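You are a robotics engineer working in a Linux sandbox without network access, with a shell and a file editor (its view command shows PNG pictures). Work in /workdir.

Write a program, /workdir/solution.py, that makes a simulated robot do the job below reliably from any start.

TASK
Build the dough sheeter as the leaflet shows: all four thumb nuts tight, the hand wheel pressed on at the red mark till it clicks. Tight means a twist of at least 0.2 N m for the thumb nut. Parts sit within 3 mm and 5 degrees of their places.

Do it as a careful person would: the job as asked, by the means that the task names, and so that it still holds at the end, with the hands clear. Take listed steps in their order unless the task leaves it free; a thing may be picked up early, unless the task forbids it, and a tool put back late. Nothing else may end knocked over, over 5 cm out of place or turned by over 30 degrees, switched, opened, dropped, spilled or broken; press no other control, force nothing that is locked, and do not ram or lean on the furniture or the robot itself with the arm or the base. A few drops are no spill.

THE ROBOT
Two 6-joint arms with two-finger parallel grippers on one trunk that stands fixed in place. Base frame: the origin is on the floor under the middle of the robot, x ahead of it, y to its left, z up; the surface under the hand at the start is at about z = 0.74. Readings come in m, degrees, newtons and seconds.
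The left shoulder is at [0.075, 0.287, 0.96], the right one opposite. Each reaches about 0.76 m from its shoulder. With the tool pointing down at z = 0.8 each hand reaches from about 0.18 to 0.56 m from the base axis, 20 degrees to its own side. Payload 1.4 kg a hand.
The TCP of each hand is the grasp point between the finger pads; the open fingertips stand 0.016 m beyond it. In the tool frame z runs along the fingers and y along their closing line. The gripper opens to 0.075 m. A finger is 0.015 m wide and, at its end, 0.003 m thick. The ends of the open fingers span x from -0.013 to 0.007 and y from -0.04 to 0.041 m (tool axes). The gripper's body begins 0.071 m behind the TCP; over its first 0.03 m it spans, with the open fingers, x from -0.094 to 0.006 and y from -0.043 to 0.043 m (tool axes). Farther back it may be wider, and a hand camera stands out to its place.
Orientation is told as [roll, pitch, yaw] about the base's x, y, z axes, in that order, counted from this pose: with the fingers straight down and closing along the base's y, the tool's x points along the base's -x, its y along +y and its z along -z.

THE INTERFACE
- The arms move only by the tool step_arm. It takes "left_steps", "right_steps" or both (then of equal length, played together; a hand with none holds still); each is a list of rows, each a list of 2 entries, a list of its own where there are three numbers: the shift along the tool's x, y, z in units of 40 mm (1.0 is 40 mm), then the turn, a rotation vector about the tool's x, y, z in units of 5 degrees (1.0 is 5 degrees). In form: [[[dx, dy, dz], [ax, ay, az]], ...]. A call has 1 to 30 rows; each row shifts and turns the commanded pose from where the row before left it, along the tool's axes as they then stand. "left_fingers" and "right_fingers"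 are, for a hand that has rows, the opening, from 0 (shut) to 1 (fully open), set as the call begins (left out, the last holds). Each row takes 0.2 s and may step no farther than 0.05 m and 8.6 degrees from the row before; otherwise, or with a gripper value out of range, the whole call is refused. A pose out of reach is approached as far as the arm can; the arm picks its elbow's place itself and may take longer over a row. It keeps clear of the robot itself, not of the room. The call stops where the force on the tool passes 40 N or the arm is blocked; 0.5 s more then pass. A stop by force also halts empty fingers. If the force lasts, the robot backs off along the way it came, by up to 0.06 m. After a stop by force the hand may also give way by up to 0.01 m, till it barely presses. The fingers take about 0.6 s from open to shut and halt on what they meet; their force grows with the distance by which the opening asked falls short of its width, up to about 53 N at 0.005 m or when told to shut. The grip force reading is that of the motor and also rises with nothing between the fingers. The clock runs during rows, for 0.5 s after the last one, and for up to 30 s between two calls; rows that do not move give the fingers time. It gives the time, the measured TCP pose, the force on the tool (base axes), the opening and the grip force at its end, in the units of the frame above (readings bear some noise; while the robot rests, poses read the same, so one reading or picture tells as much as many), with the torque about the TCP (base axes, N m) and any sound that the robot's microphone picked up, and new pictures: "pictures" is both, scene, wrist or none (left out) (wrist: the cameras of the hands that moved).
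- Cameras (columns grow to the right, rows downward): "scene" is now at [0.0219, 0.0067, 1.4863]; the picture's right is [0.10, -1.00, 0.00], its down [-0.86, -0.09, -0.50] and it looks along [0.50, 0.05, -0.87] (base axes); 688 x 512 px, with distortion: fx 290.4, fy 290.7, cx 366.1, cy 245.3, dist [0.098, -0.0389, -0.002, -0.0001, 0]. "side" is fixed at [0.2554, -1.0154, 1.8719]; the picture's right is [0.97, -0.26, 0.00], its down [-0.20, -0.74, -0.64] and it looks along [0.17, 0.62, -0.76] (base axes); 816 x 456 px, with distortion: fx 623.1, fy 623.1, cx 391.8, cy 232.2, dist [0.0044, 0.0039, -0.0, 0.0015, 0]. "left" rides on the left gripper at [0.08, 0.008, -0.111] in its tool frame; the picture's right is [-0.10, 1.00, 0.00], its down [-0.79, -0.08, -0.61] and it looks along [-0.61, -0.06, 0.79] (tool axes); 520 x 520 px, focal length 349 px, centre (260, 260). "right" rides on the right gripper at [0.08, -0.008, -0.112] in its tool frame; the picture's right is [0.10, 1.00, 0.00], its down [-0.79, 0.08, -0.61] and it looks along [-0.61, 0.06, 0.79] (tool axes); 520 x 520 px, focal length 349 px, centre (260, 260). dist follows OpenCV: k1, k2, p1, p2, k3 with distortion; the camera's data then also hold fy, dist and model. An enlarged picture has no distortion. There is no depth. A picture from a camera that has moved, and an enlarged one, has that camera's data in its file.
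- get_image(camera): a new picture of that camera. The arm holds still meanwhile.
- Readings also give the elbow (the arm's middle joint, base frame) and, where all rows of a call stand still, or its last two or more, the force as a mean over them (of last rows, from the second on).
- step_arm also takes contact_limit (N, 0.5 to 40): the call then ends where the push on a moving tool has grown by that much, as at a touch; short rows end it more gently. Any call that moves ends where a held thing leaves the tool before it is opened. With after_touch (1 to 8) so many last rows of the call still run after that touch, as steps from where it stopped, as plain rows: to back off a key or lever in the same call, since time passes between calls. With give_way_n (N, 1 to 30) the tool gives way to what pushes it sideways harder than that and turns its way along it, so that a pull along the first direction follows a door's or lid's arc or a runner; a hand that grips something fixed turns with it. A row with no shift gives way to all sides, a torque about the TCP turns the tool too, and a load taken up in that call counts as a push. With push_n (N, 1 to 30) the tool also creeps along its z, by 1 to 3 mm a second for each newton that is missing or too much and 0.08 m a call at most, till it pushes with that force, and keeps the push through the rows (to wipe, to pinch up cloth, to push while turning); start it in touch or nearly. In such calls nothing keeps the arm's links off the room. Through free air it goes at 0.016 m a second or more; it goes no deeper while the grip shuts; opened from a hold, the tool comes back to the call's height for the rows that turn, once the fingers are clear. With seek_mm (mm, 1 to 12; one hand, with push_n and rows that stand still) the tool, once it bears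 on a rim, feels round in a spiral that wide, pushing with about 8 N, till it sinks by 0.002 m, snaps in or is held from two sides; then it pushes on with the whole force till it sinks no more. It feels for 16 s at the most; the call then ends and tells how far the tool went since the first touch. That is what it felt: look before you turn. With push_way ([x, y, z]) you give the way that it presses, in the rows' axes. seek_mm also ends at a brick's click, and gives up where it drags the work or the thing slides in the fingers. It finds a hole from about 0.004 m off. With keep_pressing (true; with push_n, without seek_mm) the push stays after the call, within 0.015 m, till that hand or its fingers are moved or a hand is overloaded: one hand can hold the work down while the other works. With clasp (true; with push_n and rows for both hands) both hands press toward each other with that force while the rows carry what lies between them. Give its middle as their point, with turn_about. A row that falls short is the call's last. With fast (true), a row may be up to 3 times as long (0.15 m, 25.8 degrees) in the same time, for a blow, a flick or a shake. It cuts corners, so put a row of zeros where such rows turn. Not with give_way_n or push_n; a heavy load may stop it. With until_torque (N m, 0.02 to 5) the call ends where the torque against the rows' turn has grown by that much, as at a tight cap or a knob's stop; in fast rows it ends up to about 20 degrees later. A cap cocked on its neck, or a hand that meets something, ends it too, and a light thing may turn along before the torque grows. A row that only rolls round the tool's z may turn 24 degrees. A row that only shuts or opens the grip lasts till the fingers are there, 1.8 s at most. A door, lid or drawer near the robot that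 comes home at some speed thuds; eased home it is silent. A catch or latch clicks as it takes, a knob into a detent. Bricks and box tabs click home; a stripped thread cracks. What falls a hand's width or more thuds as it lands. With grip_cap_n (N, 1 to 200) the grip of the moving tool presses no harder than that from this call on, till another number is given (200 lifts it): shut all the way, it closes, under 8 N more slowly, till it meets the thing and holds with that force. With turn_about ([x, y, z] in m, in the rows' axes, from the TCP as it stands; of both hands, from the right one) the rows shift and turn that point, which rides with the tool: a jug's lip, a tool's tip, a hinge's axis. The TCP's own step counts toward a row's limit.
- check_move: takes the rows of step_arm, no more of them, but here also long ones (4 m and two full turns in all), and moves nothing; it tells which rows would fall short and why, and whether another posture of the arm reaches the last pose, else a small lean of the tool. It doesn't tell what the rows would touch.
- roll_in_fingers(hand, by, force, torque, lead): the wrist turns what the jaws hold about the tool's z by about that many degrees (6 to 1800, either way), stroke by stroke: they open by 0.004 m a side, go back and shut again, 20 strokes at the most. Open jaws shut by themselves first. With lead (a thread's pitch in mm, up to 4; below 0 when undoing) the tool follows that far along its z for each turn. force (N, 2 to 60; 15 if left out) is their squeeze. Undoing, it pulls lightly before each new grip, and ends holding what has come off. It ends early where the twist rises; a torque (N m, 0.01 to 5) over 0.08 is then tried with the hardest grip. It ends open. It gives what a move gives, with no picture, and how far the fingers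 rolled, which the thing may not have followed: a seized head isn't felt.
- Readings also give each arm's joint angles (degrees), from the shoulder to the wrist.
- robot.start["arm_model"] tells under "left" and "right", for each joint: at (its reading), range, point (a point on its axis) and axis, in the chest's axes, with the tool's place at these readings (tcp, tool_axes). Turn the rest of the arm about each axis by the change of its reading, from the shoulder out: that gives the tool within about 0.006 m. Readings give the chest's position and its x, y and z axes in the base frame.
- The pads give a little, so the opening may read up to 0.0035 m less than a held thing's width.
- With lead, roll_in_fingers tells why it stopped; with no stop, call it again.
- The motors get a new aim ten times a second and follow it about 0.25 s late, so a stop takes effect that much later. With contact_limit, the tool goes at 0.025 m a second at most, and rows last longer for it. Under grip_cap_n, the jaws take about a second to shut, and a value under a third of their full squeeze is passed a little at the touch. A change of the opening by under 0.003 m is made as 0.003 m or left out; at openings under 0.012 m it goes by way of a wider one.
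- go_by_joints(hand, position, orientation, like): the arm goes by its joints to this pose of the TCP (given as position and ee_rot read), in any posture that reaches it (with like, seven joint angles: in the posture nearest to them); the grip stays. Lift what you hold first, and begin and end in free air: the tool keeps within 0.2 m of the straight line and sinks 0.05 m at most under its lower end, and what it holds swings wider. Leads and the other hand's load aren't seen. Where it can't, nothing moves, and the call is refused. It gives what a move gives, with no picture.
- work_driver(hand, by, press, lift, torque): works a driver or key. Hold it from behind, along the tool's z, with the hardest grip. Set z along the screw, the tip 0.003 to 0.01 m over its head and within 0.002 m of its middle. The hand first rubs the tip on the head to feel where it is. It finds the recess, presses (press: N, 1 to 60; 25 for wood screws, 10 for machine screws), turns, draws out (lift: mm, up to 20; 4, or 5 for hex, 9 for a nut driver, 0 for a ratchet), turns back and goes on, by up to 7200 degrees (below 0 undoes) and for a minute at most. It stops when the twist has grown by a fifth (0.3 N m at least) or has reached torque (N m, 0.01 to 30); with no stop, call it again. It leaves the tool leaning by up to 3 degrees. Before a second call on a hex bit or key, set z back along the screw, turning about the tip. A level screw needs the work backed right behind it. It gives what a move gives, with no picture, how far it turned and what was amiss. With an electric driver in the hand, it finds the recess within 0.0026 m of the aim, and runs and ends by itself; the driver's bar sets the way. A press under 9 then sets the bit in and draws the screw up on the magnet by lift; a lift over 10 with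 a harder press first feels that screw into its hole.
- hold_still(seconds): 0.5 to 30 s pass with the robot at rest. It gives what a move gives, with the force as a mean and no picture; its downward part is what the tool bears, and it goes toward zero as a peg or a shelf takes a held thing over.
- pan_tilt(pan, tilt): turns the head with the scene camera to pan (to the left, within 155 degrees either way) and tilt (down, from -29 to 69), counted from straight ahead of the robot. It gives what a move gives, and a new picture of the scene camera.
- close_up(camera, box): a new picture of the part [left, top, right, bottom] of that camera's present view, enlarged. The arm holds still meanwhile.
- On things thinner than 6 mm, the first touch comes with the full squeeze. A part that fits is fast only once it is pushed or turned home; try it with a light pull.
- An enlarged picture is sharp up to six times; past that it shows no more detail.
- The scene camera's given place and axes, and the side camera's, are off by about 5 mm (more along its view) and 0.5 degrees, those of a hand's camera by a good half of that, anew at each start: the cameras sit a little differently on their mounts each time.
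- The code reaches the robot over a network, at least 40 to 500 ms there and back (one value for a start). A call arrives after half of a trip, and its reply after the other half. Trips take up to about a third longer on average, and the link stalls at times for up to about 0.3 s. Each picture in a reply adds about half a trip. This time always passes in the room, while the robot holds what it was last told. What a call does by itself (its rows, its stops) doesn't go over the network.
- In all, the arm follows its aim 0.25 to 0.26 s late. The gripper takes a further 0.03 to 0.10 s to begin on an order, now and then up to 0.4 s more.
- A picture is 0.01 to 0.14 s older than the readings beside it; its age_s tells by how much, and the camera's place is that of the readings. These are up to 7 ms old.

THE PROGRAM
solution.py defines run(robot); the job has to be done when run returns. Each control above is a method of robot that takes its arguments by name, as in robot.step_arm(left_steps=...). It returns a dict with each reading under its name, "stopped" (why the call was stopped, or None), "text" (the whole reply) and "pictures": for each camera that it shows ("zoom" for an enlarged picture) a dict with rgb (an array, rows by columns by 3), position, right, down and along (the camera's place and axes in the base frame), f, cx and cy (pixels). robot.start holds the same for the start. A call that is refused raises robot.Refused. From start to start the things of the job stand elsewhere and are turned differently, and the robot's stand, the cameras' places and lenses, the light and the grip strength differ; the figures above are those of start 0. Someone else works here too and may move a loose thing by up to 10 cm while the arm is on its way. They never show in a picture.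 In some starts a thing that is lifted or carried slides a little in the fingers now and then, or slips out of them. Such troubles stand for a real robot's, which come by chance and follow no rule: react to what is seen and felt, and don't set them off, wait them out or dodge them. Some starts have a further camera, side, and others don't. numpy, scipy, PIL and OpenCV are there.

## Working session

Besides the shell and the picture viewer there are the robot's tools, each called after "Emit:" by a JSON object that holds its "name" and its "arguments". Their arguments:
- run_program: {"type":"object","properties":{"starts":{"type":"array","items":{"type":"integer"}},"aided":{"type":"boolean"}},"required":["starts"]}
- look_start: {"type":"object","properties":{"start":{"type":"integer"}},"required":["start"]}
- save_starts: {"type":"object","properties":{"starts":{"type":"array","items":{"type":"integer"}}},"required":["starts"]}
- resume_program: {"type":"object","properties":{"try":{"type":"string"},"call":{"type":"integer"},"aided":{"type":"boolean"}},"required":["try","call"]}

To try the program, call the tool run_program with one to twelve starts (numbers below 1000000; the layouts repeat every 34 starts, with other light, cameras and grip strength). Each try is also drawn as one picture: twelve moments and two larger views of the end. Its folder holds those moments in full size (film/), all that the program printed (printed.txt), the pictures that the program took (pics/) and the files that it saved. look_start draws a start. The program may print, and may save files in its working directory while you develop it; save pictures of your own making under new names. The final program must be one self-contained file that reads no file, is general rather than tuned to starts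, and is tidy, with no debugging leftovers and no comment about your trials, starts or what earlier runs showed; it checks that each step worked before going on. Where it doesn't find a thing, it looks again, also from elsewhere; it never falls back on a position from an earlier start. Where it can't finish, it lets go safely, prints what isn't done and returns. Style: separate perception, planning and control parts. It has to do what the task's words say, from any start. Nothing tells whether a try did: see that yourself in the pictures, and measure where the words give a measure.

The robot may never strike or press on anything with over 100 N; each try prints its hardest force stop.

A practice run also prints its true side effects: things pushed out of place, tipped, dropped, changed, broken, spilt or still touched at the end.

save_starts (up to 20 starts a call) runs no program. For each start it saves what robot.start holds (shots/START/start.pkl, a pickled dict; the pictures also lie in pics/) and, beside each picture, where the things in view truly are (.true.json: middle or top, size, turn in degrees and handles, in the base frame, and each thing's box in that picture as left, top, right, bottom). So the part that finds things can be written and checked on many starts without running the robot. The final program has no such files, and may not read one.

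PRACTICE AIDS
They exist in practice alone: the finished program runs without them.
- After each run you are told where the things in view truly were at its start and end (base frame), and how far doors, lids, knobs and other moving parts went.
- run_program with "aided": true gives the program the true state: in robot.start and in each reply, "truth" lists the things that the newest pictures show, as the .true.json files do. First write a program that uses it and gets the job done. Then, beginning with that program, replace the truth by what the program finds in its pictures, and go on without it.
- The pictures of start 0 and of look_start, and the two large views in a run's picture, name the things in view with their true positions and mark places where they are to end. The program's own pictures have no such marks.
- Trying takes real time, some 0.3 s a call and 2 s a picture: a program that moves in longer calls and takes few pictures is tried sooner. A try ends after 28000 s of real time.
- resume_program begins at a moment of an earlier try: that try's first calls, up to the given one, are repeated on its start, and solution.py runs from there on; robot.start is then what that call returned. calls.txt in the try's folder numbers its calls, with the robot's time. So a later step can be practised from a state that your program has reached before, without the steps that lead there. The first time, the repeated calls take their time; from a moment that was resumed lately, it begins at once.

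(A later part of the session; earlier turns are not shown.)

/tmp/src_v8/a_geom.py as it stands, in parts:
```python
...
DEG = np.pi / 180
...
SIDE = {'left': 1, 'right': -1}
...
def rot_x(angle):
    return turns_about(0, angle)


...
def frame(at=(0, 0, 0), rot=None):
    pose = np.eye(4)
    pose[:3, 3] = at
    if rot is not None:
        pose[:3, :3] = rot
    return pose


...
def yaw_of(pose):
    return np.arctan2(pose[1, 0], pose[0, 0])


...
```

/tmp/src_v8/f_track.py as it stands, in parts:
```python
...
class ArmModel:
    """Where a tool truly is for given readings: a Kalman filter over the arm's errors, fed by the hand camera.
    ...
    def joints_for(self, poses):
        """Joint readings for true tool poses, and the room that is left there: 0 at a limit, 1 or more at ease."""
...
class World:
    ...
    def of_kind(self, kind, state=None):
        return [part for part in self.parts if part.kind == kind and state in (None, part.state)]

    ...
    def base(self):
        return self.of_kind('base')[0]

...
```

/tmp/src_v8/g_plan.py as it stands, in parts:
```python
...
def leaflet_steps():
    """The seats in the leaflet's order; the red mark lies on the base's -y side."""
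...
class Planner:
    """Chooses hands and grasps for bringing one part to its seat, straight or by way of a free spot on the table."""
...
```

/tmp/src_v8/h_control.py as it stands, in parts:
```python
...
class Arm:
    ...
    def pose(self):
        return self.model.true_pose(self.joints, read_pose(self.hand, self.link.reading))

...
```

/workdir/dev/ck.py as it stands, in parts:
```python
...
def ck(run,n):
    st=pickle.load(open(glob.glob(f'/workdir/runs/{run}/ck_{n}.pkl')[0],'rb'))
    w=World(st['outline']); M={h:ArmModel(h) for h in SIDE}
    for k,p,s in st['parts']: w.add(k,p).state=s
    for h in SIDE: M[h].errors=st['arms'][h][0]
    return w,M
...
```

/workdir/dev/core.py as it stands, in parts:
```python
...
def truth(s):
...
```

View /tmp/a.png

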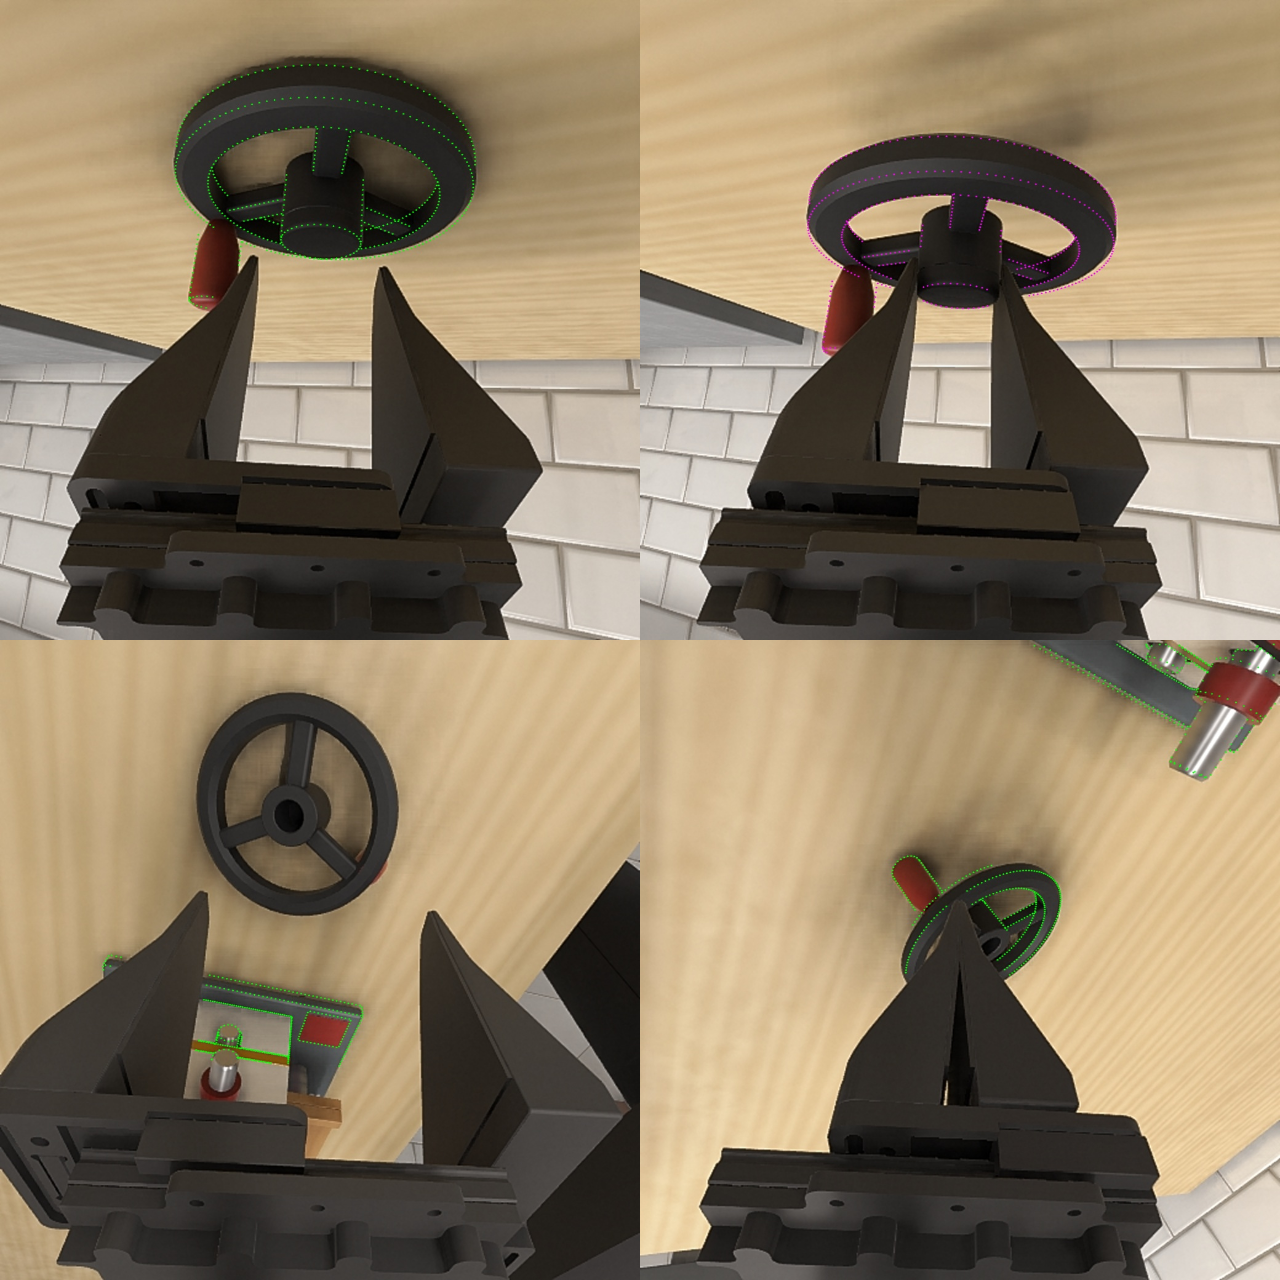

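```bash
cd /workdir; sed -n 260,322p src/g_plan.py; cat dev/ck.py dev/p1.py
```

```text
                    each = np.where(lifts <= drop, Terrain.MARGIN_COSTS + lifts / 0.02, np.inf)
                    costs[rows], drops[rows] = each.min(1), lifts[np.arange(len(rows)), each.argmin(1)]
        return costs, drops

    def picks(self, hand, lying):
        """For each grasp, the cost of taking the part where it lies so, and the part's pose that this goes by."""
        alike = lying @ spins(2, range(0, 360, 15) if self.part.kind == 'nut' else [0])
        poses = alike[:, None] @ self.poses
        slope = np.abs(poses[..., 2, 1])
        costs = np.where(slope < 0.65, self.reach_costs(hand, poses, LIFT * UP, sway=1), np.inf)
        k, g = np.nonzero(np.isfinite(costs))
        costs[k, g] += self.crowd_costs(hand, poses[k, g], self.widths[g] + FINGER_GAP)[0]
        k, g = np.nonzero(np.isfinite(costs) & (slope > 0.1))
        above = frames(poses[k, g, :3, 3] + 0.025 * way_out(poses[k, g]), poses[k, g, :3, :3])
        costs[k, g] += self.crowd_costs(hand, above, self.widths[g] + FINGER_GAP)[0] + slope[k, g]
        return costs.min(0) + self.costs + self.grudges(hand), alike[costs.argmin(0)]

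    def grudges(self, hand):
        """Extra costs for grasps like those that have failed on this part."""
        costs = np.zeros(len(self.poses))
        for failed in self.part.failures:
            if failed.hand == hand:
                costs += 0.5 + 2.5 * (np.abs(self.poses - failed.grasp.pose)[:, :3, :3].max((1, 2)) < 0.15)
        return costs

    def mounts(self, hand, seat):
        """For each grasp, the cost of mounting the part by it, the pose that it gets, and the height to let it go at."""
        leaning = frames(np.outer(np.tan(np.abs(seat.leans) * DEG), 13 * MM * UP), turns_about(0, seat.leans * DEG))
        goals = (self.world.base.pose @ seat.poses[:, None] @ leaning).reshape(-1, 4, 4)
        poses = goals[:, None] @ self.poses
        costs, drops = self.reach_costs(hand, poses, self.world.base.pose[:3, :3] @ seat.entry, sway=3), np.zeros(poses.shape[:2])
        costs += np.tile(0.1 * np.abs(seat.leans) + 0.004 * seat.leans ** 2, len(seat.poses))[:, None]
        costs[:, [not grasp.firm for grasp in self.grasps]] = np.inf
        k, g = np.nonzero(np.isfinite(costs))
        crowd, drops[k, g] = self.crowd_costs(hand, poses[k, g], self.widths[g] + RELEASE_GAP, seat.drop)
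        costs[k, g] += crowd
        best = costs.argmin(0)
        return costs.min(0), goals[best], drops[best, np.arange(len(best))]

    def free_spots(self):
        """Poses on the table at which the part would lie clear of other things, and what each costs for its nearness to
        them and to the table's edge."""
        shape, terrain = self.part.shape, self.terrain
        places = np.array(list(itertools.product(np.arange(0.2, 0.66, 0.015), np.arange(-0.5, 0.82, 0.015), [TABLE_Z])))
        places = places[(self.world.inland(places) > 0.02) & (terrain.maps[-1][terrain.cells(places)] < TABLE_Z)]
        spots = all_of(frames(places, np.eye(3)), spins(2, np.arange(0, 360, 22.5)))
        rim = thinned(shape.sparse_skin[shape.sparse_skin[:, 2] < shape.low[2] + 4 * MM], 150)
        corners = np.array(list(itertools.product(*zip(shape.low, shape.high))))
        rim, corners = (np.einsum('nij,kj->nki', spots[:, :3, :3], points) + spots[:, None, :3, 3] for points in (rim, corners))
        near = (terrain.maps[3:, terrain.cells(rim)] > TABLE_Z).any(2)
        costs = 0.8 * near.sum(0) + 12 * np.maximum(SAFE_INLAND - self.world.inland(spots[:, :3, 3]), 0)
        free = ~near[0] & (self.world.inland(corners).min(1) > 3 * MM)
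        return spots[free], costs[free]

    def lays(self, rot, tips=(0,)):
        """For each grasp, the cost and the pose with which the part can be laid on the table on the face that rot gives.

        It may be let go tipped by one of the angles tips.
        """
        kind = self.part.kind
        tipped = [(abs(tip), grounded(kind, turns_about(axis, tip * DEG) @ rot)) for tip in tips for axis in range(1 + bool(tip))]
        alike = ALIKE[kind][::max(len(ALIKE[kind]) // 4, 1)]
        poses = all_of(np.array([pose for _, pose in tipped]), alike)
from core import *
def ck(run,n):
    st=pickle.load(open(glob.glob(f'/workdir/runs/{run}/ck_{n}.pkl')[0],'rb'))
    w=World(st['outline']); M={h:ArmModel(h) for h in SIDE}
    for k,p,s in st['parts']: w.add(k,p).state=s
    for h in SIDE: M[h].errors=st['arms'][h][0]
    return w,M
def plot(w,extra=(),name='/tmp/a.png'):
    im=np.full((760,1400,3),255,np.uint8); P=lambda p:np.rint(np.c_[(0.88-p[:,1])*1000,(0.98-p[:,0])*1000]).astype(np.int32)
    cv2.polylines(im,[P(w.outline)],True,(0,0,0))
    for p in w.standing():
        s=carry(p.pose,p.shape.skin); o=np.argsort(s[:,2]); s=s[o]; u=P(s); ok=(u>=0).all(1)&(u<(1400,760)).all(1); c=np.clip((s[:,2]-.74)/.13,0,1)
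        for d in((0,0),(0,1),(1,0),(1,1)): im[np.minimum(u[ok,1]+d[0],759),np.minimum(u[ok,0]+d[1],1399)]=np.c_[200-200*c,200-150*c,120+135*c][ok]
    for pts,col in extra:
        for u in P(np.atleast_2d(pts)): cv2.circle(im,tuple(map(int,u)),2,col,-1)
    cv2.imwrite(name,im)
from core import *
W=pickle.load(open('/tmp/worlds.pkl','rb'))
def world(s):
    w=World(np.array([(0.2,-0.6),(0.2,0.75),(0.95,0.75),(0.95,-0.6)],np.float32))
    f=sorted(glob.glob(f'/workdir/runs/*_start{s}/world.pkl'))
    if f: w.outline,L=pickle.load(open(f[-1],'rb'))
    else: L=W[s] if s in W else truth(s)
    for k,p in L:
        if k!='cradle': w.add(k,p)
    return w
if __name__=='__main__':
  for s in map(int,sys.argv[1:]):
    w=world(s); M={h:ArmModel(h) for h in SIDE}; out=[]; t0=time.time()
    for st in leaflet_steps():
        c=w.of_kind(st.kind,'loose')
        if not c:
            if st.kind!='nut': continue
            c=[w.add('nut',flat(0.3,0.2,0))]
        legs=[(Planner(w,M,p).next_leg(st),p) for p in c]
        leg,p=min(legs,key=lambda l:l[0].cost if l[0] else 99); o=st.kind[:3]+':'
        for k in range(7):
            if leg is None:
                P=Planner(w,M,p); t1=time.time(); pull=plan_pull(P)
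                ah=any(np.isfinite(P.picks(h,p.pose)[0]).any() for h in SIDE)
                mv=plan_clearing(w,M,p,st,-np.inf if ah else pull.cost if pull else np.inf) if ah or pull is None or pull.cost>EASY_PULL else None
                if mv: mv[0].pose=mv[1].goal; o+='{%s %s%.1f}'%(mv[0].kind,mv[1].hand[0],mv[1].cost); leg=Planner(w,M,p).next_leg(st); continue
                if pull is None or any(np.isfinite(P.picks(h,p.pose)[0]).any() for h in SIDE):
                    mv=None
                    if mv: mv[0].pose=mv[1].goal; o+='{%s %s%.1f}'%(mv[0].kind,mv[1].hand[0],mv[1].cost); continue
                    o+='NONE(%.2f,%.2f,%s%s)'%(*p.at[:2],'' if any(np.isfinite(P.picks(h,p.pose)[0]).any() for h in SIDE) else 'P','' if any(np.isfinite(P.mounts(h,st)[0]).any() for h in SIDE) else 'M'); p.pose=w.base.pose@st.poses[0]; break
                o+='<%s%.1f %dN %dmm %d° out%d %.0fs>'%(pull.hand[0],pull.cost,pull.press,np.linalg.norm(pull.way)*1e3,wrapped(yaw_of(pull.goal)-yaw_of(p.pose))/DEG,np.arccos(-pull.start[2,2])/DEG,time.time()-t1); p.pose=pull.goal
            else:
                p.pose=leg.goal; o+=leg.hand[0].upper()+('' if leg.grasp.firm else '*')
                if not leg.final: o+='@%d'%(w.inland(leg.goal[:3,3])*100)
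                if leg.final: o+='%.1f'%leg.cost+('/%d'%round(np.arccos(min(leg.goal[2,2],1))/DEG) if st.kind=='board' else ''); break
            leg=Planner(w,M,p).next_leg(st)
        p.state='mounted'
        if st.kind=='nut':
            k=plan_stroke(Planner(w,M,p),p.at,leg.hand if leg else None); o+='(NOSTROKE)' if k is None else '(%s%d t%d %.1f)'%(k.hand[0],round(k.angle/DEG),round(np.arccos(-k.start[2,2])/DEG),k.cost); p.pose=shifted(p.pose,-THREAD_LENGTH*UP)
        out.append(o)
    print(s,w.base.at[:2].round(2),' '.join(out),'%.0fs'%(time.time()-t0),flush=True)
```

```bash
cd /workdir; for s in 5 2; do echo == $s; grep -n -E "SETBACK|HUNT |COMPLETE|DRAG|FREE|PECK|EASE|LAY|PUT|left the tool" runs/034_start$s/log.txt | cut -c1-200; done; grep -B6 -A2 "HUNT board\[635" runs/034_start18/log.txt | cut -c1-200
```

```text
== 5
6:COMPLETE lower bearing block away from the red mark
66:COMPLETE lower bearing block at the red mark
84:  #63 134s(7) r n7 [362.1 -175.7 823.2] [4.5 -42.6 -17.4] F [0 -0 -1] T [0.03 -0.03 0.01] w0.0 g45  stopped in row 6 (right hand): the held thing left the tool; the commanded pose is now the measur
90:HUNT block[392 -182 782]  lower bearing block at the red mark
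155:COMPLETE plain roller
240:COMPLETE far dough board
257:PUT_DOWN left 
318:COMPLETE near dough board
338:PUT_DOWN right 
382:COMPLETE gap spacer away from the red mark
397:PUT_DOWN right 
421:  #286 526s(4) l n7 [430.4 -125.7 794.3] [-0.2 -26.0 -46.1] F [2 -1 -1] T [0.00 0.00 -0.01] w0.0 g46  stopped in row 6 (left hand): the held thing left the tool; the commanded pose is now the meas
428:HUNT spacer[425 -139 783]  gap spacer away from the red mark
479:COMPLETE gap spacer at the red mark
480:FREE spacer[757 -132 740] gap spacer at the red mark
494:PUT_DOWN right 
505:FREE spacer[757 -132 740] gap spacer at the red mark
506:DRAG spacer[757 -132 740] pull right cost2.6 8N way[-97 -23 0] z[0.74 0.18 -0.64]
528:FREE spacer[688 -141 740] gap spacer at the red mark
529:DRAG spacer[688 -141 740] pull right cost-0.4 3N way[-58 -15 0] z[0.56 0.14 -0.82]
551:FREE spacer[631 -154 740] gap spacer at the red mark
552:DRAG spacer[631 -154 740] pull right cost-0.9 3N way[-48 -12 0] z[0.56 0.14 -0.82]
633:COMPLETE upper bearing block away from the red mark
650:PUT_DOWN right 
705:COMPLETE upper bearing block at the red mark
751:COMPLETE drive roller
809:COMPLETE clamp bar away from the red mark
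844:COMPLETE clamp bar at the red mark
883:COMPLETE roller guard
923:PECK_AROUND left  
940:COMPLETE thumb nut 1
1036:  #686 1263s(11) l n7 [554.5 283.5 869.2] [-4.9 -23.7 -53.6] F [-1 -2 1] T [-0.04 0.03 0.06] w23.1 g0 fast=True f=24.4 stopped in row 7 (left hand): the held thing left the tool; the commanded po
1037:SETBACK in screw_down stopped in row 7 (left hand): the held thing left the tool; the commanded pose is now the measured one
1067:COMPLETE thumb nut 2
1083:  #724 1326s(7) l n16 [459.7 156.0 902.3] [1.0 -11.0 -2.5] F [-0 -0 0] T [0.01 0.02 -0.03] w0.0 g42  stopped in row 10 (left hand): the held thing left the tool; the commanded pose is now the mea
1084:SETBACK in lower_onto the part slipped out of the fingers
1090:HUNT nut[463 150 887]  thumb nut 2
1123:PECK_AROUND left  
1198:COMPLETE thumb nut 3
1271:SETBACK in screw_down the fingers miss the nut
1330:SETBACK in screw_down the fingers miss the nut
1364:COMPLETE thumb nut 4
1395:PECK_AROUND left  
1466:COMPLETE hand wheel
1479:  #1038 1940s(5) r n7 [566.3 -352.7 807.7] [0.3 18.7 -107.6] F [-1 -0 -1] T [0.00 -0.01 -0.01] w0.0 g45  stopped in row 6 (right hand): the held thing left the tool; the commanded pose is now the
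1485:HUNT wheel[561 -347 780]  hand wheel
== 2
6:COMPLETE lower bearing block away from the red mark
51:COMPLETE lower bearing block at the red mark
102:COMPLETE plain roller
154:COMPLETE far dough board
187:COMPLETE near dough board
204:PUT_DOWN left 
262:COMPLETE gap spacer away from the red mark
304:COMPLETE gap spacer at the red mark
305:FREE spacer[732 -37 740] gap spacer at the red mark
330:PUT_DOWN right 
341:FREE spacer[732 -37 740] gap spacer at the red mark
342:DRAG spacer[732 -37 740] pull right cost1.4 3N way[-99 -11 0] z[0.75 0.29 -0.59]
348:SETBACK in drag a pose is out of reach
349:SETBACK in free a pose is out of reach
357:FREE spacer[733 -36 740] gap spacer at the red mark
358:DRAG spacer[733 -36 740] pull right cost2.0 8N way[-93 -36 0] z[0.71 0.28 -0.64]
385:HUNT spacer[652 -76 740]  
398:FREE spacer[728 -39 740] gap spacer at the red mark
399:DRAG spacer[728 -39 740] pull right cost0.9 3N way[-81 -59 0] z[0.75 0.29 -0.59]
422:FREE spacer[651 -88 740] gap spacer at the red mark
423:DRAG spacer[651 -88 740] pull right cost-0.7 3N way[-85 -30 0] z[0.54 0.19 -0.82]
498:COMPLETE upper bearing block away from the red mark
515:PUT_DOWN right 
565:COMPLETE upper bearing block at the red mark
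611:COMPLETE drive roller
660:COMPLETE clamp bar away from the red mark
697:COMPLETE clamp bar at the red mark
728:COMPLETE roller guard
768:COMPLETE thumb nut 1
853:COMPLETE thumb nut 2
955:COMPLETE thumb nut 3
988:PECK_AROUND left  
1045:COMPLETE thumb nut 4
1070:PECK_AROUND left  
1130:COMPLETE hand wheel
  #175 306s(5) r n7 [634.6 -148.6 814.0] [-3.1 -35.4 46.2] F [0 -0 -1] T [-0.01 0.01 0.00] w0.0 g41  stopped in row 7 (right hand): the held thing left the tool; the commanded pose is now the measured
WITHDRAW
  #176 308s(3) r n8 [636.8 -148.3 866.4] [-3.4 -35.7 46.4] F [-2 -0 -1] T [0.01 -0.02 0.00] w0.0 g41   
     glide [0.0 0.0 50.0][0.0 0.0 0.0] left [-2.0 -0.5 -1.9][-0.1 0.4 -0.0]
  #177 314s(10) r n27 [71.2 -498.6 1003.1] [-0.1 -0.9 -86.8] F [-0 -1 0] T [0.04 0.00 0.02] w0.0 g41   
SURVEY near dough board
HUNT board[635 -156 784]  near dough board
  HUNT1 board views1 9s found0
     *151 [0.81] [636 -157 746] up [-0.01 0.00 1.00]  EST-TRUE[2.8 -4.7 -3.1] tilt0
```

```bash
cd /workdir; cat src/c_robot.py src/h_control.py; sed -n '/^class ArmModel/,/^def /p' src/a_geom.py
```

```text
# ======================================================================================
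# The robot: arm kinematics and the shape of a hand
# ======================================================================================

JOINT_LOW = np.array([-148, -40, 2, -88, -88, -118]) * DEG
JOINT_HIGH = np.array([148, 118, 168, 88, 88, 118]) * DEG
UPPER_ARM, FOREARM, WRIST_LINK = 0.264, np.array([-0.06, 0, 0.245]), 0.074
SHOULDER_OUT, WRIST_TO_TCP = 0.02, np.array([-0.044, 0, -0.1663])
FULL_OPENING, LINK_RADIUS = 0.075, 0.047
STRAIGHT_ELBOW = -np.arctan2(FOREARM[0], FOREARM[2])
INWARD_SWING, STRAIGHTEST_ELBOW, STEADY_ELBOW = 68 * DEG, 26 * DEG, 46 * DEG
BODY_CORNER = np.array([0.15, 0.42, 0.87])
HAND_BALLS = np.array([(0, 0, 0, 53), (-44, 0, -85, 80), (-44, 0, -166, 102), (80, 0, -111, 41)]) * MM


def arm_root(hand):
    return np.array([0.06, 0.3 * SIDE[hand], 0.96])


def read_joints(hand, reading):
    a, s = reading[hand + '_joint angles'], -SIDE[hand]
    return np.array([s * a[0], a[1], a[3], a[4], s * (a[5] - 90), s * a[6]]) * DEG


def read_pose(hand, reading):
    roll, pitch, yaw = np.array(reading[hand + '_ee_rot']) * DEG
    return frame(reading[hand + '_position'], rot_z(yaw) @ rot_y(pitch) @ rot_x(roll) @ TOOL_DOWN)


Chain = collections.namedtuple('Chain', 'tool pivots axes')


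def straightness(bend):
    """By how many times its shortfall an arm with this bend between upper arm and forearm is shorter than it reads."""
    return (0.17 / np.maximum(np.sin(bend / 2), 0.1)) ** 2


def arm_chain(hand, q, shortfall=0.0):
    """The tool's pose, and a point and the direction of each joint's axis, for one or many sets of joint angles."""
    swing = turns_about(2, q[..., 0])
    upper = swing @ turns_about(1, q[..., 1])
    fore = upper @ turns_about(1, q[..., 2])
    link = fore @ turns_about(1, q[..., 3] - np.pi)
    wrist = link @ turns_about(0, -q[..., 4])
    grip = wrist @ turns_about(2, -q[..., 5])
    shoulder = arm_root(hand) + SHOULDER_OUT * swing[..., 0]
    elbow = shoulder + UPPER_ARM * upper[..., 2]
    knuckle = elbow + fore @ FOREARM
    knuckle -= shortfall * straightness(q[..., 2:3] - STRAIGHT_ELBOW) * unit(knuckle - shoulder)
    centre = knuckle - WRIST_LINK * link[..., 2]
    side = swing[..., 1]
    return Chain(frames(centre + grip @ WRIST_TO_TCP, grip @ TOOL_DOWN),
                 np.stack([arm_root(hand) + 0 * shoulder, shoulder, elbow, knuckle, centre, centre], -2),
                 np.stack([swing[..., 2], side, side, side, -link[..., 0], -wrist[..., 2]], -2))


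def arm_joints(hand, poses, shortfall=0.0):
    """Joint angles for one or many tool poses, and how much farther (m) the arm could stretch there."""
    grip = poses[..., :3, :3] @ TOOL_DOWN
    centre = poses[..., :3, 3] - grip @ WRIST_TO_TCP - arm_root(hand)
    swing = np.arctan2(centre[..., 1], centre[..., 0])
    grip = turns_about(2, -swing) @ grip
    sideways, pitch = np.arcsin(np.clip(grip[..., 1, 2], -1, 1)), np.arctan2(grip[..., 0, 2], grip[..., 2, 2])
    grip = turns_about(0, sideways) @ turns_about(1, -pitch) @ grip
    out = np.hypot(centre[..., 0], centre[..., 1]) - SHOULDER_OUT + WRIST_LINK * np.sin(pitch)
    rise = centre[..., 2] + WRIST_LINK * np.cos(pitch)
    fore, distance, bend = np.linalg.norm(FOREARM), np.hypot(out, rise), np.pi
    for _ in range(7):
        span = distance + shortfall * straightness(bend)
        bend = np.arccos(np.clip((span ** 2 - UPPER_ARM ** 2 - fore ** 2) / (2 * UPPER_ARM * fore), -1, 1))
    shoulder = np.arctan2(out, rise) - np.arctan2(fore * np.sin(bend), UPPER_ARM + fore * np.cos(bend))
    elbow = bend + STRAIGHT_ELBOW
    roll = -np.arctan2(grip[..., 1, 0], grip[..., 0, 0])
    return np.stack([swing, shoulder, elbow, wrapped(pitch + np.pi - shoulder - elbow), sideways, roll], -1), UPPER_ARM + fore - span


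def unsteadiness(q):
    """0 for an arm that comes to rest at once, up to 1 for one so stretched that it sways after each move."""
    return np.clip((STEADY_ELBOW - q[..., 2]) / (STEADY_ELBOW - STRAIGHTEST_ELBOW), 0, 1)


def body_clearance(poses):
    """How far a hand at these tool poses stays from the robot's own body."""
    points = poses[..., None, :3, 3] + np.einsum('...ij,kj->...ki', poses[..., :3, :3], HAND_BALLS[:, :3])
    outside = np.maximum(np.stack([points[..., 0], np.abs(points[..., 1]), points[..., 2]], -1) - BODY_CORNER, 0)
    return (np.linalg.norm(outside, axis=-1) - HAND_BALLS[:, 3]).min(-1)


def tool_turned(yaw=0.0, tilt=0.0, lean=0.0):
    """Fingers down and closing across yaw; tilt lowers the camera's side, lean tips the tool along its closing line."""
    return rot_z(yaw) @ rot_x(lean) @ rot_y(-tilt) @ TOOL_DOWN


# The finger on the tool's +y side with the grip shut (mm): its outer and its inner outline as the hand camera sees them.
FINGER_OUTER = [(7.7, 1.9, 14.5), (7.9, 3.6, 3.9), (7.6, 5.8, -7.4), (8, 6.7, -13.7), (8.3, 16.4, -37.3), (9.1, 22.7, -54.7)]
FINGER_INNER = [(7.9, 0.2, 15.9), (-4.1, 0.1, 15.8), (-8.2, 0.1, 11.4), (-17, 0, 0.9), (-27.3, 0.7, -10.8), (-39.2, 1.1, -27)]
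FINGER_ROOT = [(-72, 1, -58), (9, 1, -70), (9, 27, -70), (9, 27, -58)]
BALL = unit(np.array([v for v in itertools.product((-3, -1, 1, 3), repeat=3) if np.abs(v).max() == 3], float))
SLIDE_EDGE = np.array([(8, -80, -56), (8, 80, -56)]) * MM


def both_fingers(points, opening):
    points = np.array(points) * MM + (0, opening / 2, 0)
    return [points, points * (1, -1, 1)]


def finger_outlines(opening):
    shape = Shape(2)
    for outline in both_fingers(FINGER_OUTER, opening) + both_fingers(FINGER_INNER, opening):
        for a, b in zip(outline[:-1] / MM, outline[1:] / MM):
            shape.line(a, b)
    return shape


def span(a, b, step):
    return np.linspace(a, b, max(2, int(np.ceil(abs(b - a) / step)) + 1))


@functools.lru_cache(64)
def hand_points(hand, opening_mm):
    """Points all over the side of a hand that can meet something (tool frame); the fingers' ends come first."""
    points = []
    for z in (16, 11, 5, -2, -10, -18, -26, -34, -42, -50, -57):
        back = np.interp(z, (-57, -45, -27, 1, 16), (-88, -64, -41, -18, -5))
        thick = np.interp(z, (-57, -37, -14, 4, 16), (24, 17, 7.5, 4, 2.5))
        points += [(x, s * (opening_mm / 2 + y), z) for x in span(back, 8, 7) for y in span(0, thick, 9) for s in (-1, 1)]
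    wide = max(45, opening_mm / 2 + 25)
    points += [(x, y, -57) for x in span(-94, 8, 9) for y in span(-wide, wide, 9)]
    for z in (-66, -75, -84, -93, -101):
        half = wide if z > -80 else 45
        points += [(x, y, z) for x in (-94, 8) for y in span(-half, half, 9)]
        points += [(x, y, z) for x in span(-94, 8, 9) for y in (-half, half)]
    points += [(-44 + 33 * np.cos(a), 33 * np.sin(a), z) for a in np.arange(12) * 30 * DEG for z in span(-112, -170, 15)]
    y = 8 * SIDE[hand]
    points += [(x, y + s, -120 - (80 - x) * 0.15) for x in span(-10, 75, 8) for s in (-5, 5)]
    return np.vstack([points, (84, y, -116) + 23 * BALL]) * MM


# ======================================================================================
# Control: moving an arm to true poses
# ======================================================================================

class Setback(Exception):
    """A step did not go as planned."""


TROUBLES = (Setback, ValueError, LookupError, ArithmeticError, cv2.error)


class Link:
    """The robot's controls, with its latest readings."""

    def __init__(self, robot):
        self.robot, self.reading, self.heard = robot, robot.start, ''

    def call(self, control, **arguments):
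        try:
            reply = getattr(self.robot, control)(**arguments)
        except self.robot.Refused as refusal:
            raise Setback(f'{control} was refused: {refusal}')
        if 'left_position' in reply:
            self.reading = reply
        self.heard += str(reply.get('heard') or '')
        return reply


def rows_through(poses):
    steps = [inverse(a) @ b for a, b in zip(poses, poses[1:])]
    return [[(step[:3, 3] / 0.04).tolist(), (vector_of(step[:3, :3]) / (5 * DEG)).tolist()] for step in steps]


STILL = [[0.0, 0.0, 0.0], [0.0, 0.0, 0.0]]


class Arm:
    def __init__(self, link, hand):
        self.link, self.hand = link, hand
        self.model = ArmModel(hand)
        self.eye = HandEye(hand, self.model, link.reading)
        self.part, self.grip, self.leg, self.calibrated = None, None, None, False

    def reads(self, name):
        return self.link.reading[f'{self.hand}_{name}']

    @property
    def joints(self):
        return read_joints(self.hand, self.link.reading)

    @property
    def pose(self):
        return self.model.true_pose(self.joints, read_pose(self.hand, self.link.reading))

    @property
    def opening(self):
        return self.reads('gripper_width')

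    def step(self, rows, opening=None, **options):
        """Plays the rows; tells why they were stopped, if they were."""
        if opening is not None:
            options[self.hand + '_fingers'] = float(np.clip(opening / FULL_OPENING, 0, 1))
        for k in range(0, len(rows), 30):
            before = self.joints
            stopped = self.link.call('step_arm', **{self.hand + '_steps': rows[k:k + 30]}, **options)['stopped']
            self.model.travel(self.joints - before)
            if self.part and abs(self.opening - self.leg.grasp.width) > 5.5 * MM:
                self.part.state, self.part.pose, self.part = 'lost', self.pose @ self.grip, None
                raise Setback('the part slipped out of the fingers')
            if stopped:
                return stopped
        return None

    def follow(self, q, pace, **options):
        """Goes along finely spaced joint angles, starting and stopping gently; pace is the share of the top speed."""
        poses = arm_chain(self.hand, q).tool
        shifts, turns = np.transpose(list(map(gap_between, poses, poses[1:])))
        bends = np.abs(np.diff(q[:, 2])) * np.sqrt(unsteadiness(q[1:]))
        lengths = np.r_[0, np.cumsum(np.maximum.reduce([shifts / 0.04, turns / (7 * DEG), bends / (3 * DEG)]) + 1e-6)]
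        count = int(np.ceil(lengths[-1] / pace))
        if count > 1:
            count += 2
        speeds = np.minimum(np.minimum(np.arange(count), np.arange(count)[::-1]) + 1, 3)
        marks = np.cumsum(speeds) / speeds.sum() * lengths[-1]
        q = np.column_stack([np.interp(marks, lengths, column) for column in q.T])
        rows = rows_through([read_pose(self.hand, self.link.reading), *arm_chain(self.hand, q).tool])
        return self.step(rows + [STILL] * int(9 * np.sqrt(unsteadiness(q[-1]))), **options)

    def swing(self, waypoints, pace=0.9, **options):
        return self.follow(joint_path(waypoints, 2 * DEG), pace, **options)

    def glide(self, pose, pace=0.3, **options):
        """Takes the tool straight to a true pose."""
        start = self.pose
        twist = twist_between(start, pose)
        q, room = self.model.joints_for(np.array([nudged(start, k * twist) for k in np.linspace(0, 1, 9)]))
        if room[-1] < -0.1:
            raise Setback('a pose is out of reach')
        return self.follow(q, pace, **options)

    def settle(self, pose, within=0.8 * MM, tries=3):
        """Glides to a pose and works off what the soft joints leave over."""
        for _ in range(tries):
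            if is_near(self.pose, pose, within):
                return
            if self.glide(pose):
                raise Setback('the hand met something')

    def set_opening(self, opening, **options):
        return self.step([STILL], opening, **options)

    def nudge(self, shifts, press=None):
        """Shifts the commanded pose row by row, whatever holds the tool back; with press, bears down meanwhile."""
        axes = self.pose[:3, :3]
        options = {'push_n': press, 'push_way': (-UP @ axes).tolist()} if press else {}
        return self.step([[(shift @ axes / 0.04).tolist(), STILL[1]] for shift in shifts], **options)

    def twirl(self, poses, opening):
        """Opens or shuts the fingers, then shifts the commanded pose briskly as from one of the true poses to the next."""
        read = arm_chain(self.hand, self.model.joints_for(poses)[0]).tool
        return self.step([STILL] + rows_through(read), opening, fast=True)

    def turn_about(self, point, angle):
        """Turns the commanded pose a little about the upright through a point, and waits for the readings to settle."""
        turn = frame(point, rot_z(angle)) @ frame(-point)
        return self.step(rows_through([self.pose, turn @ self.pose]) + [STILL] * 2)
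```

```bash
cd /workdir; cat src/i_job.py
```

```text
# ======================================================================================
# Control: the moves that all steps have in common
# ======================================================================================

HEAD_PAN, HEAD_TILT = 8, 56
GRIP_SHARE, BASE_SHARE = 0.4, 0.33
LONG_PARTS = ROLLERS + ('board', 'guard')
HIDING_PLACES = [(0.14, 0, 0), (0, 0.14, 0), (0, -0.16, 0), (-0.14, 0, 0)]
SURVEY_SPOTS = list(itertools.product((0.35, 0.62), (0.58, 0.28, -0.04, -0.36)))


def parking_joints(hand):
    return np.array([87 * SIDE[hand], -7, 106, 80, 0, 0]) * DEG


class Workshop:
    """The arms and what is known of the table, with the moves that all steps have in common."""

    def __init__(self, robot):
        self.link = Link(robot)
        self.arms = {hand: Arm(self.link, hand) for hand in SIDE}
        self.models = {hand: arm.model for hand, arm in self.arms.items()}
        self.head, self.world, self.busy = HeadEye(), World(None), None

    def planner(self, part):
        return Planner(self.world, self.models, part)

    def travel(self, arm, joints, opening=None):
        load = carry(arm.grip, arm.part.shape.sparse_skin) if arm.part else None
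        terrain = Terrain(self.world.standing())
        sunk = terrain.hand_lifts(arm.model, arm.joints[None], arm.opening, load)[0, 2]
        if sunk > 0:
            self.lift(arm, sunk + np.array([15, 8, 2]) * MM)
        *low, start = low_way(arm.model, terrain, arm.joints, joints, arm.opening, load) if arm.part else [arm.joints]
        route = plan_route(arm.model, terrain, start, joints, max(arm.opening, opening or 0), load)
        if route is None:
            raise Setback('there is no clear way for the arm')
        stopped = arm.swing(low + route, 0.6 if arm.part else 0.9, opening=opening)
        if stopped:
            raise Setback(stopped)

    def is_parked(self, arm):
        return np.abs(arm.joints - parking_joints(arm.hand)).max() < 10 * DEG

    def park(self, arm):
        if not self.is_parked(arm):
            self.travel(arm, parking_joints(arm.hand))

    def clear_view(self):
        """Takes the arms from where they start to the sides, high over a table that has not been seen yet."""
        for arm in self.arms.values():
            raised = np.minimum(arm.joints + np.array([0, -12, 0, 12, 0, 0]) * DEG, JOINT_HIGH - 3 * DEG)
            arm.swing([arm.joints, raised, parking_joints(arm.hand)])

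    def head_view(self, point, half):
        picture = self.link.call('close_up', camera='scene', box=self.head.box(point, half))['pictures']['zoom']
        return self.head.view(picture, [(hand, arm.model.chain(arm.joints), arm.opening) for hand, arm in self.arms.items()])

    def survey(self, seat=None):
        """Looks over the whole table with the head and brings the world up to date; seat is the one that is being filled."""
        for arm in self.arms.values():
            self.park(arm)
        if self.head.whole is None:
            self.head.whole = View(self.link.call('pan_tilt', pan=HEAD_PAN, tilt=HEAD_TILT)['pictures']['scene'])
        survey = Survey([self.head_view((x, y, TABLE_Z), 0.3) for x, y in SURVEY_SPOTS], self.world.outline)
        motion = take_stock(self.world, survey)
        self.head.correct(motion)
        for view in survey.views:
            view.pose = inverse(motion) @ view.pose
        for part in sorted(self.world.lost(), key=lambda part: not (seat and part.kind == seat.kind)):
            self.hunt(part, survey, seat if seat and part.kind == seat.kind else None)

    def glance(self, point, height, eyes):
        """A survey of the surroundings of a point through a hand's camera, or None where no hand gets there."""
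        glance = plan_glance(self.world, self.arms, point, height, eyes)
        if glance is None:
            return None
        arm = self.use(glance.hand)
        self.travel(arm, glance.joints, FULL_OPENING)
        return Survey([self.look(arm)], self.world.outline)

    def hunt(self, part, survey, seat):
        """Looks for a lost part in the head's survey and from other places, till two of them agree on how it lies."""
        base, last = self.world.base, carry(part.pose, part.shape.middle)
        hints = [part.pose]
        if seat:
            hints += [shifted(base.pose @ seat.poses[0], share * base.pose[:3, :3] @ seat.entry) for share in np.linspace(0, 1, 12)]
        hunt = Hunt(part.kind, last, [other.body for other in self.world.standing()], hints)
        hunt.look_through(survey)
        spots = [last] * 2 + list(carry(base.pose, HIDING_PLACES))
        height = max(base.at[2] + 0.11, last[2] - 0.01) + 0.06 * (part.kind in LONG_PARTS)
        for spot in spots:
            for point in ([hunt.middle(hunt.lead().pose)] if hunt.lead() else []) + [np.r_[spot[:2], TABLE_Z + 0.02]]:
                seen = self.glance(point, max(height, point[2] + 0.07), [other.eye for other in hunt.surveys])
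                if seen:
                    hunt.look_through(seen)
                    break
            if hunt.found():
                break
        if hunt.lead():
            part.come_to_rest(hunt.lead().pose)
        if seat and seated_pose(base, seat, part) is not None:
            part.pose, part.state = seated_pose(base, seat, part), 'mounted'

    def picture(self, arm):
        reply = self.link.call('get_image', camera=arm.hand)
        return dict(self.link.reading, pictures=reply['pictures'])

    def look(self, arm, focus=None, reading=None, slip=SMALL_SLIP, touching=False):
        """Takes a picture with a hand's camera, and of a long part over the base with the head's too, and learns from it.

        A held part that is touching the assembly is only sought near its last place in the fingers.
        The view that it gives tells how well each part, and the assembly as a whole, was borne out.
        """
        view = arm.eye.view(reading or self.picture(arm))
        arm.eye.hide_hand(view)
        standing, assembly = self.world.standing(), [part.body for part in self.world.assembly()]

        def held():
            return [(arm.part.shape, view.pose @ inverse(arm.eye.mount) @ arm.grip)] if arm.part else []

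        def weigh(views):
            view.shares[arm.part], grip = arm.eye.weigh_grip(views, arm.part, arm.grip, assembly, slip, not touching)
            if view.shares[arm.part] > GRIP_SHARE:
                arm.grip = grip

        if arm.part:
            weigh([view])
        arm.eye.locate(view, standing, held(), focus)
        view.base_share = view.share(assembly, held(), 2.5)
        if focus and focus.state == 'loose' and view.shares.get(focus, 0) < 0.7:
            look_around(view, focus, [part.body for part in self.world.standing(but=focus) if part.kind != 'cradle'])
        if arm.part and arm.part.kind in LONG_PARTS and np.linalg.norm((held()[0][1] - self.world.base.pose)[:2, 3]) < 0.08:
            second = self.head_view(held()[0][1][:3, 3], 0.21)
            if place_camera(second, standing, held(), HeadEye.DOUBT):
                arm.eye.locate_by(view, second, held()[0], assembly)
                weigh([view, second])
                view.base_share = max(view.base_share, second.share(assembly, held(), 2.5))
        return view

    def calibrate(self, arm):
        """Looks at the table from several postures, to learn the errors of the arm and of its camera's mount."""
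        side, readings = SIDE[arm.hand], []
        for x, y, z, yaw, tilt in ((0.40, 0.30, 0.96, -10, 8), (0.44, 0.16, 0.96, -70, 15), (0.46, 0.36, 0.94, 55, 20)):
            pose = frame((x, side * y + 0.08 * (side < 0), z), tool_turned(side * yaw * DEG, tilt * DEG))
            self.travel(arm, arm.model.joints_for(pose)[0], FULL_OPENING)
            readings.append(self.picture(arm))
        arm.eye.calibrate(readings)
        for reading in readings:
            arm.model.travel(np.ones(6))
            self.look(arm, reading=reading)
        arm.calibrated = True

    def use(self, hand):
        """The arm of that side, ready for work, with the other one out of its way."""
        for other in self.arms.values():
            if other.hand != hand:
                self.park(other)
        if not self.arms[hand].calibrated:
            self.calibrate(self.arms[hand])
        self.busy = hand
        return self.arms[hand]

    def hover(self, arm, pose, heights, opening=None):
        """Brings the tool over a pose, at the first of the heights that the arm reaches with some room."""
        q, room = arm.model.joints_for(np.array([shifted(pose, height * UP) for height in heights]))
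        self.travel(arm, q[np.argmax(np.minimum(room, 0.3))], opening)

    def lift(self, arm, heights=(0.05, 0.035, 0.025, 0.015), pace=0.3):
        """Raises the tool by the first of the heights that the arm reaches; at full stretch it also draws it in."""
        inward = unit((arm_root(arm.hand) - arm.pose[:3, 3]) * (1, 1, 0))
        poses = np.array([shifted(arm.pose, height * UP + pull * inward) for pull in (0, 4 * MM, 10 * MM, 25 * MM) for height in heights])
        target = poses[np.argmax(np.minimum(arm.model.joints_for(poses)[1], 0.05))]
        for _ in range(4):
            stopped = arm.glide(target, pace)
            if stopped:
                raise Setback(stopped)
            if arm.pose[2, 3] > target[2, 3] - 8 * MM:
                return

    def come_upon(self, arm, part, place, opening):
        """Brings the tool down to a place in the part's frame, by sight; gives False where the part is not as planned."""
        planned = part.pose
        way = way_out(planned @ place) if opening else UP
        self.hover(arm, shifted(planned @ place, 0.025 * way), (0.045, 0.025, 0.01), opening)
        for height in (0.025, 0.012, 0) if way[2] < 0.99 else (0.016, 0):
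            if self.look(arm, part).shares.get(part, 0) < FOUND_SHARE:
                part.state = 'lost'
                raise Setback('the part is not where it was')
            shift, turn = gap_between(planned, part.pose)
            if shift > 6 * MM or turn > 6 * DEG:
                return False
            arm.glide(shifted(part.pose @ place, height * way), 0.3 if height else 0.2)
        arm.settle(part.pose @ place, 0.7 * MM, 2)
        return True

    def take(self, arm, part, leg):
        """Grips the part as planned; gives False where it has to be planned anew."""
        grasp = inverse(part.pose) @ leg.lying @ leg.grasp.pose
        if not self.come_upon(arm, part, grasp, min(leg.grasp.width + FINGER_GAP, FULL_OPENING)):
            return False
        if gap_between(arm.pose, part.pose @ grasp)[0] > 4 * MM:
            raise Setback('the hand does not get to the part')
        arm.set_opening(0)
        if not -4.5 * MM < arm.opening - leg.grasp.width < 2 * MM:
            raise Setback('the grip closed on something else')
        lying = part.pose @ grasp @ inverse(leg.grasp.pose)
        arm.part, arm.leg, arm.grip, part.state = part, leg._replace(lying=lying), inverse(arm.pose) @ lying, 'held'
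        arm.grip[1, 3] = inverse(leg.grasp.pose)[1, 3]
        return True

    def pick_up(self, arm):
        self.lift(arm)
        arm.model.loosen(1.5)
        if self.look(arm, slip=FRESH_SLIP).shares[arm.part] < GRIP_SHARE:
            raise Setback('the part does not sit right in the hand')

    def let_go(self, arm, pose, state, gap=RELEASE_GAP):
        part, arm.part = arm.part, None
        part.pose, part.state = pose, state
        arm.set_opening(arm.opening + gap + 1.5 * MM)
        arm.model.loosen(1.5)

    def align(self, arm, pose, within=0.6 * MM, tries=4):
        """Brings the held part to a pose, by sight."""
        for k in range(tries):
            view = self.look(arm, slip=FRESH_SLIP if k == 0 else SMALL_SLIP)
            if view.base_share < BASE_SHARE:
                arm.model.loosen(5)
                view = self.look(arm, slip=FRESH_SLIP)
            if view.base_share < BASE_SHARE:
                raise Setback('the base is not where it was')
            if view.shares[arm.part] < GRIP_SHARE:
                raise Setback('the part does not sit right in the hand')
            shift, turn = gap_between(arm.pose @ arm.grip, pose)
            if shift < 1.3 * within and turn < within / 0.06:
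                return
            arm.settle(pose @ inverse(arm.grip), within)

    def put_down(self, arm, spot):
        self.hover(arm, spot @ inverse(arm.grip), (LIFT, 0.025))
        self.look(arm, slip=FRESH_SLIP)
        arm.glide(shifted(spot, 6 * MM * UP) @ inverse(arm.grip), contact_limit=20)
        self.look(arm)
        arm.glide(spot @ inverse(arm.grip), 0.1, contact_limit=15)
        part, pose = arm.part, arm.pose @ arm.grip
        on_table = carry(spot, part.shape.skin)[:, 2].min() < TABLE_Z + 1.5 * MM
        self.let_go(arm, nearest_rest(part.kind, pose)[2] if on_table else nudged(spot, twist_between(spot, pose) * (1, 1, 0, 0, 0, 1)),
                    'loose', FINGER_GAP)
        self.lift(arm)

    def lay_aside(self, arm):
        """Lays the held part back where it lay, else on a free spot, else on whatever is under the hand."""
        part = arm.part
        free = Planner(self.world, self.models, part, grasps=[arm.leg.grasp]).resting_place(arm.hand)
        for spot in [arm.leg.lying] * (not part.askew) + [free] * (free is not None):
            try:
                self.lift(arm)
                return self.put_down(arm, spot)
            except Setback:
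                if arm.part is None:
                    raise
        height = carry(arm.pose @ arm.grip, part.shape.sparse_skin)[:, 2].min() - TABLE_Z
        try:
            arm.glide(shifted(arm.pose, -height * UP), 0.15, contact_limit=10)
        finally:
            if arm.part:
                self.let_go(arm, arm.pose @ arm.grip, 'lost', FINGER_GAP)
        self.lift(arm)

    def drag(self, part, pull):
        """Draws a part over the table with the shut fingers."""
        arm, planned = self.use(pull.hand), part.pose
        if not self.come_upon(arm, part, inverse(part.pose) @ shifted(pull.start, 2 * MM * UP), 0):
            return
        steps = [1.3 * MM] * 12 + [4 * MM] * int(round(np.linalg.norm(pull.way) / (4 * MM)) - 3)
        stopped = arm.nudge(np.zeros((8, 3)), pull.press) or arm.nudge(np.outer(steps, unit(pull.way)), pull.press)
        part.pose = part.pose @ inverse(planned) @ pull.goal
        self.lift(arm)
        arm.model.loosen(3)
        if stopped or part.askew or self.look(arm, part).shares.get(part, 0) < FOUND_SHARE:
            part.state = 'lost'
            self.survey()
```

```bash
cd /workdir/dev; cat > t16.py <<'EOF'
from ck import *
for s in range(20):
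    b=[p for k,p in truth(s) if k=='base']
    if b: print(s,b[0][:2,3].round(3),round(yaw_of(b[0])/DEG),end=' | ')
print()
for run in ('034_start18','034_start5','033_start10'):
    w,M=ck(run,12); g=w.of_kind('guard')[0]; st=leaflet_steps()[12]
    for h in SIDE:
        if len(M[h].errors)==23: M[h].errors=np.r_[M[h].errors,0]
    print(run,w.base.at,[M[h].errors[23] for h in SIDE])
    P=Planner(w,M,g)
    for nominal in (0,1):
      for h in SIDE:
        m=ArmModel(h) if nominal else M[h]; out=[]
        for lean in (0,3,6,9,12):
            best=-9
            for sg in (-1,1):
                goals=w.base.pose@st.poses@frame(rot=rot_x(sg*lean*DEG)); poses=goals[:,None]@P.poses
                r=np.minimum(m.joints_for(poses)[1],m.joints_for(poses+frame((0,0,.03))-np.eye(4))[1]); best=max(best,r.max())
            out.append(round(best,2))
        print(nominal,h,out)
EOF
export OMP_NUM_THREADS=1; PYTHONPATH=.:$PYTHONPATH python3 t16.py
```

```text
0 [0.45 0.02] 0 | 1 [0.45 0.12] 0 | 2 [0.45 0.22] 0 | 3 [0.481 0.069] 1 | 4 [0.45 0.17] 0 | 5 [0.512 0.187] -1 | 6 [0.404 0.183] 3 | 7 [0.407 0.132] 2 | 8 [0.438 0.039] -2 | 9 [0.461 0.083] 2 | 10 [0.554 0.162] 0 | 11 [0.398 0.169] -4 | 12 [0.44  0.113] 9 | 13 [0.446 0.174] 0 | 14 [0.49  0.212] 1 | 15 [0.45 0.07] 0 | 16 [0.492 0.187] -2 | 17 [0.507 0.118] 2 | 18 [0.546 0.074] 1 | 19 [0.397 0.161] -5 | 
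034_start18 [0.5481 0.0706 0.74  ] [np.float64(0.002401165714905898), np.float64(0.010211274200611267)]
0 left [np.float64(-0.53), np.float64(0.7), np.float64(1.09), np.float64(1.4), np.float64(1.66)]
0 right [np.float64(-1.97), np.float64(-1.53), np.float64(-1.09), np.float64(0.85), np.float64(1.18)]
1 left [np.float64(0.77), np.float64(1.12), np.float64(1.42), np.float64(1.68), np.float64(1.91)]
1 right [np.float64(-1.45), np.float64(-1.0), np.float64(-0.56), np.float64(0.39), np.float64(0.81)]
034_start5 [0.5146 0.19   0.74  ] [np.float64(0.011835058848098545), np.float64(0.0023505511087667506)]
0 left [np.float64(0.53), np.float64(1.0), np.float64(1.42), np.float64(1.82), np.float64(2.1)]
0 right [np.float64(-2.45), np.float64(-2.09), np.float64(-1.73), np.float64(-1.37), np.float64(-1.01)]
1 left [np.float64(1.32), np.float64(1.7), np.float64(2.01), np.float64(2.22), np.float64(2.38)]
1 right [np.float64(-2.51), np.float64(-2.15), np.float64(-1.79), np.float64(-1.43), np.float64(-1.07)]
033_start10 [0.5623 0.1667 0.74  ] [np.float64(0.0), np.float64(0.0)]
0 left [np.float64(0.75), np.float64(1.11), np.float64(1.42), np.float64(1.68), np.float64(1.92)]
0 right [np.float64(-3.14), np.float64(-2.75), np.float64(-2.35), np.float64(-1.95), np.float64(-1.55)]
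1 left [np.float64(0.38), np.float64(0.83), np.float64(1.17), np.float64(1.47), np.float64(1.73)]
1 right [np.float64(-3.6), np.float64(-3.2), np.float64(-2.8), np.float64(-2.4), np.float64(-2.0)]
```

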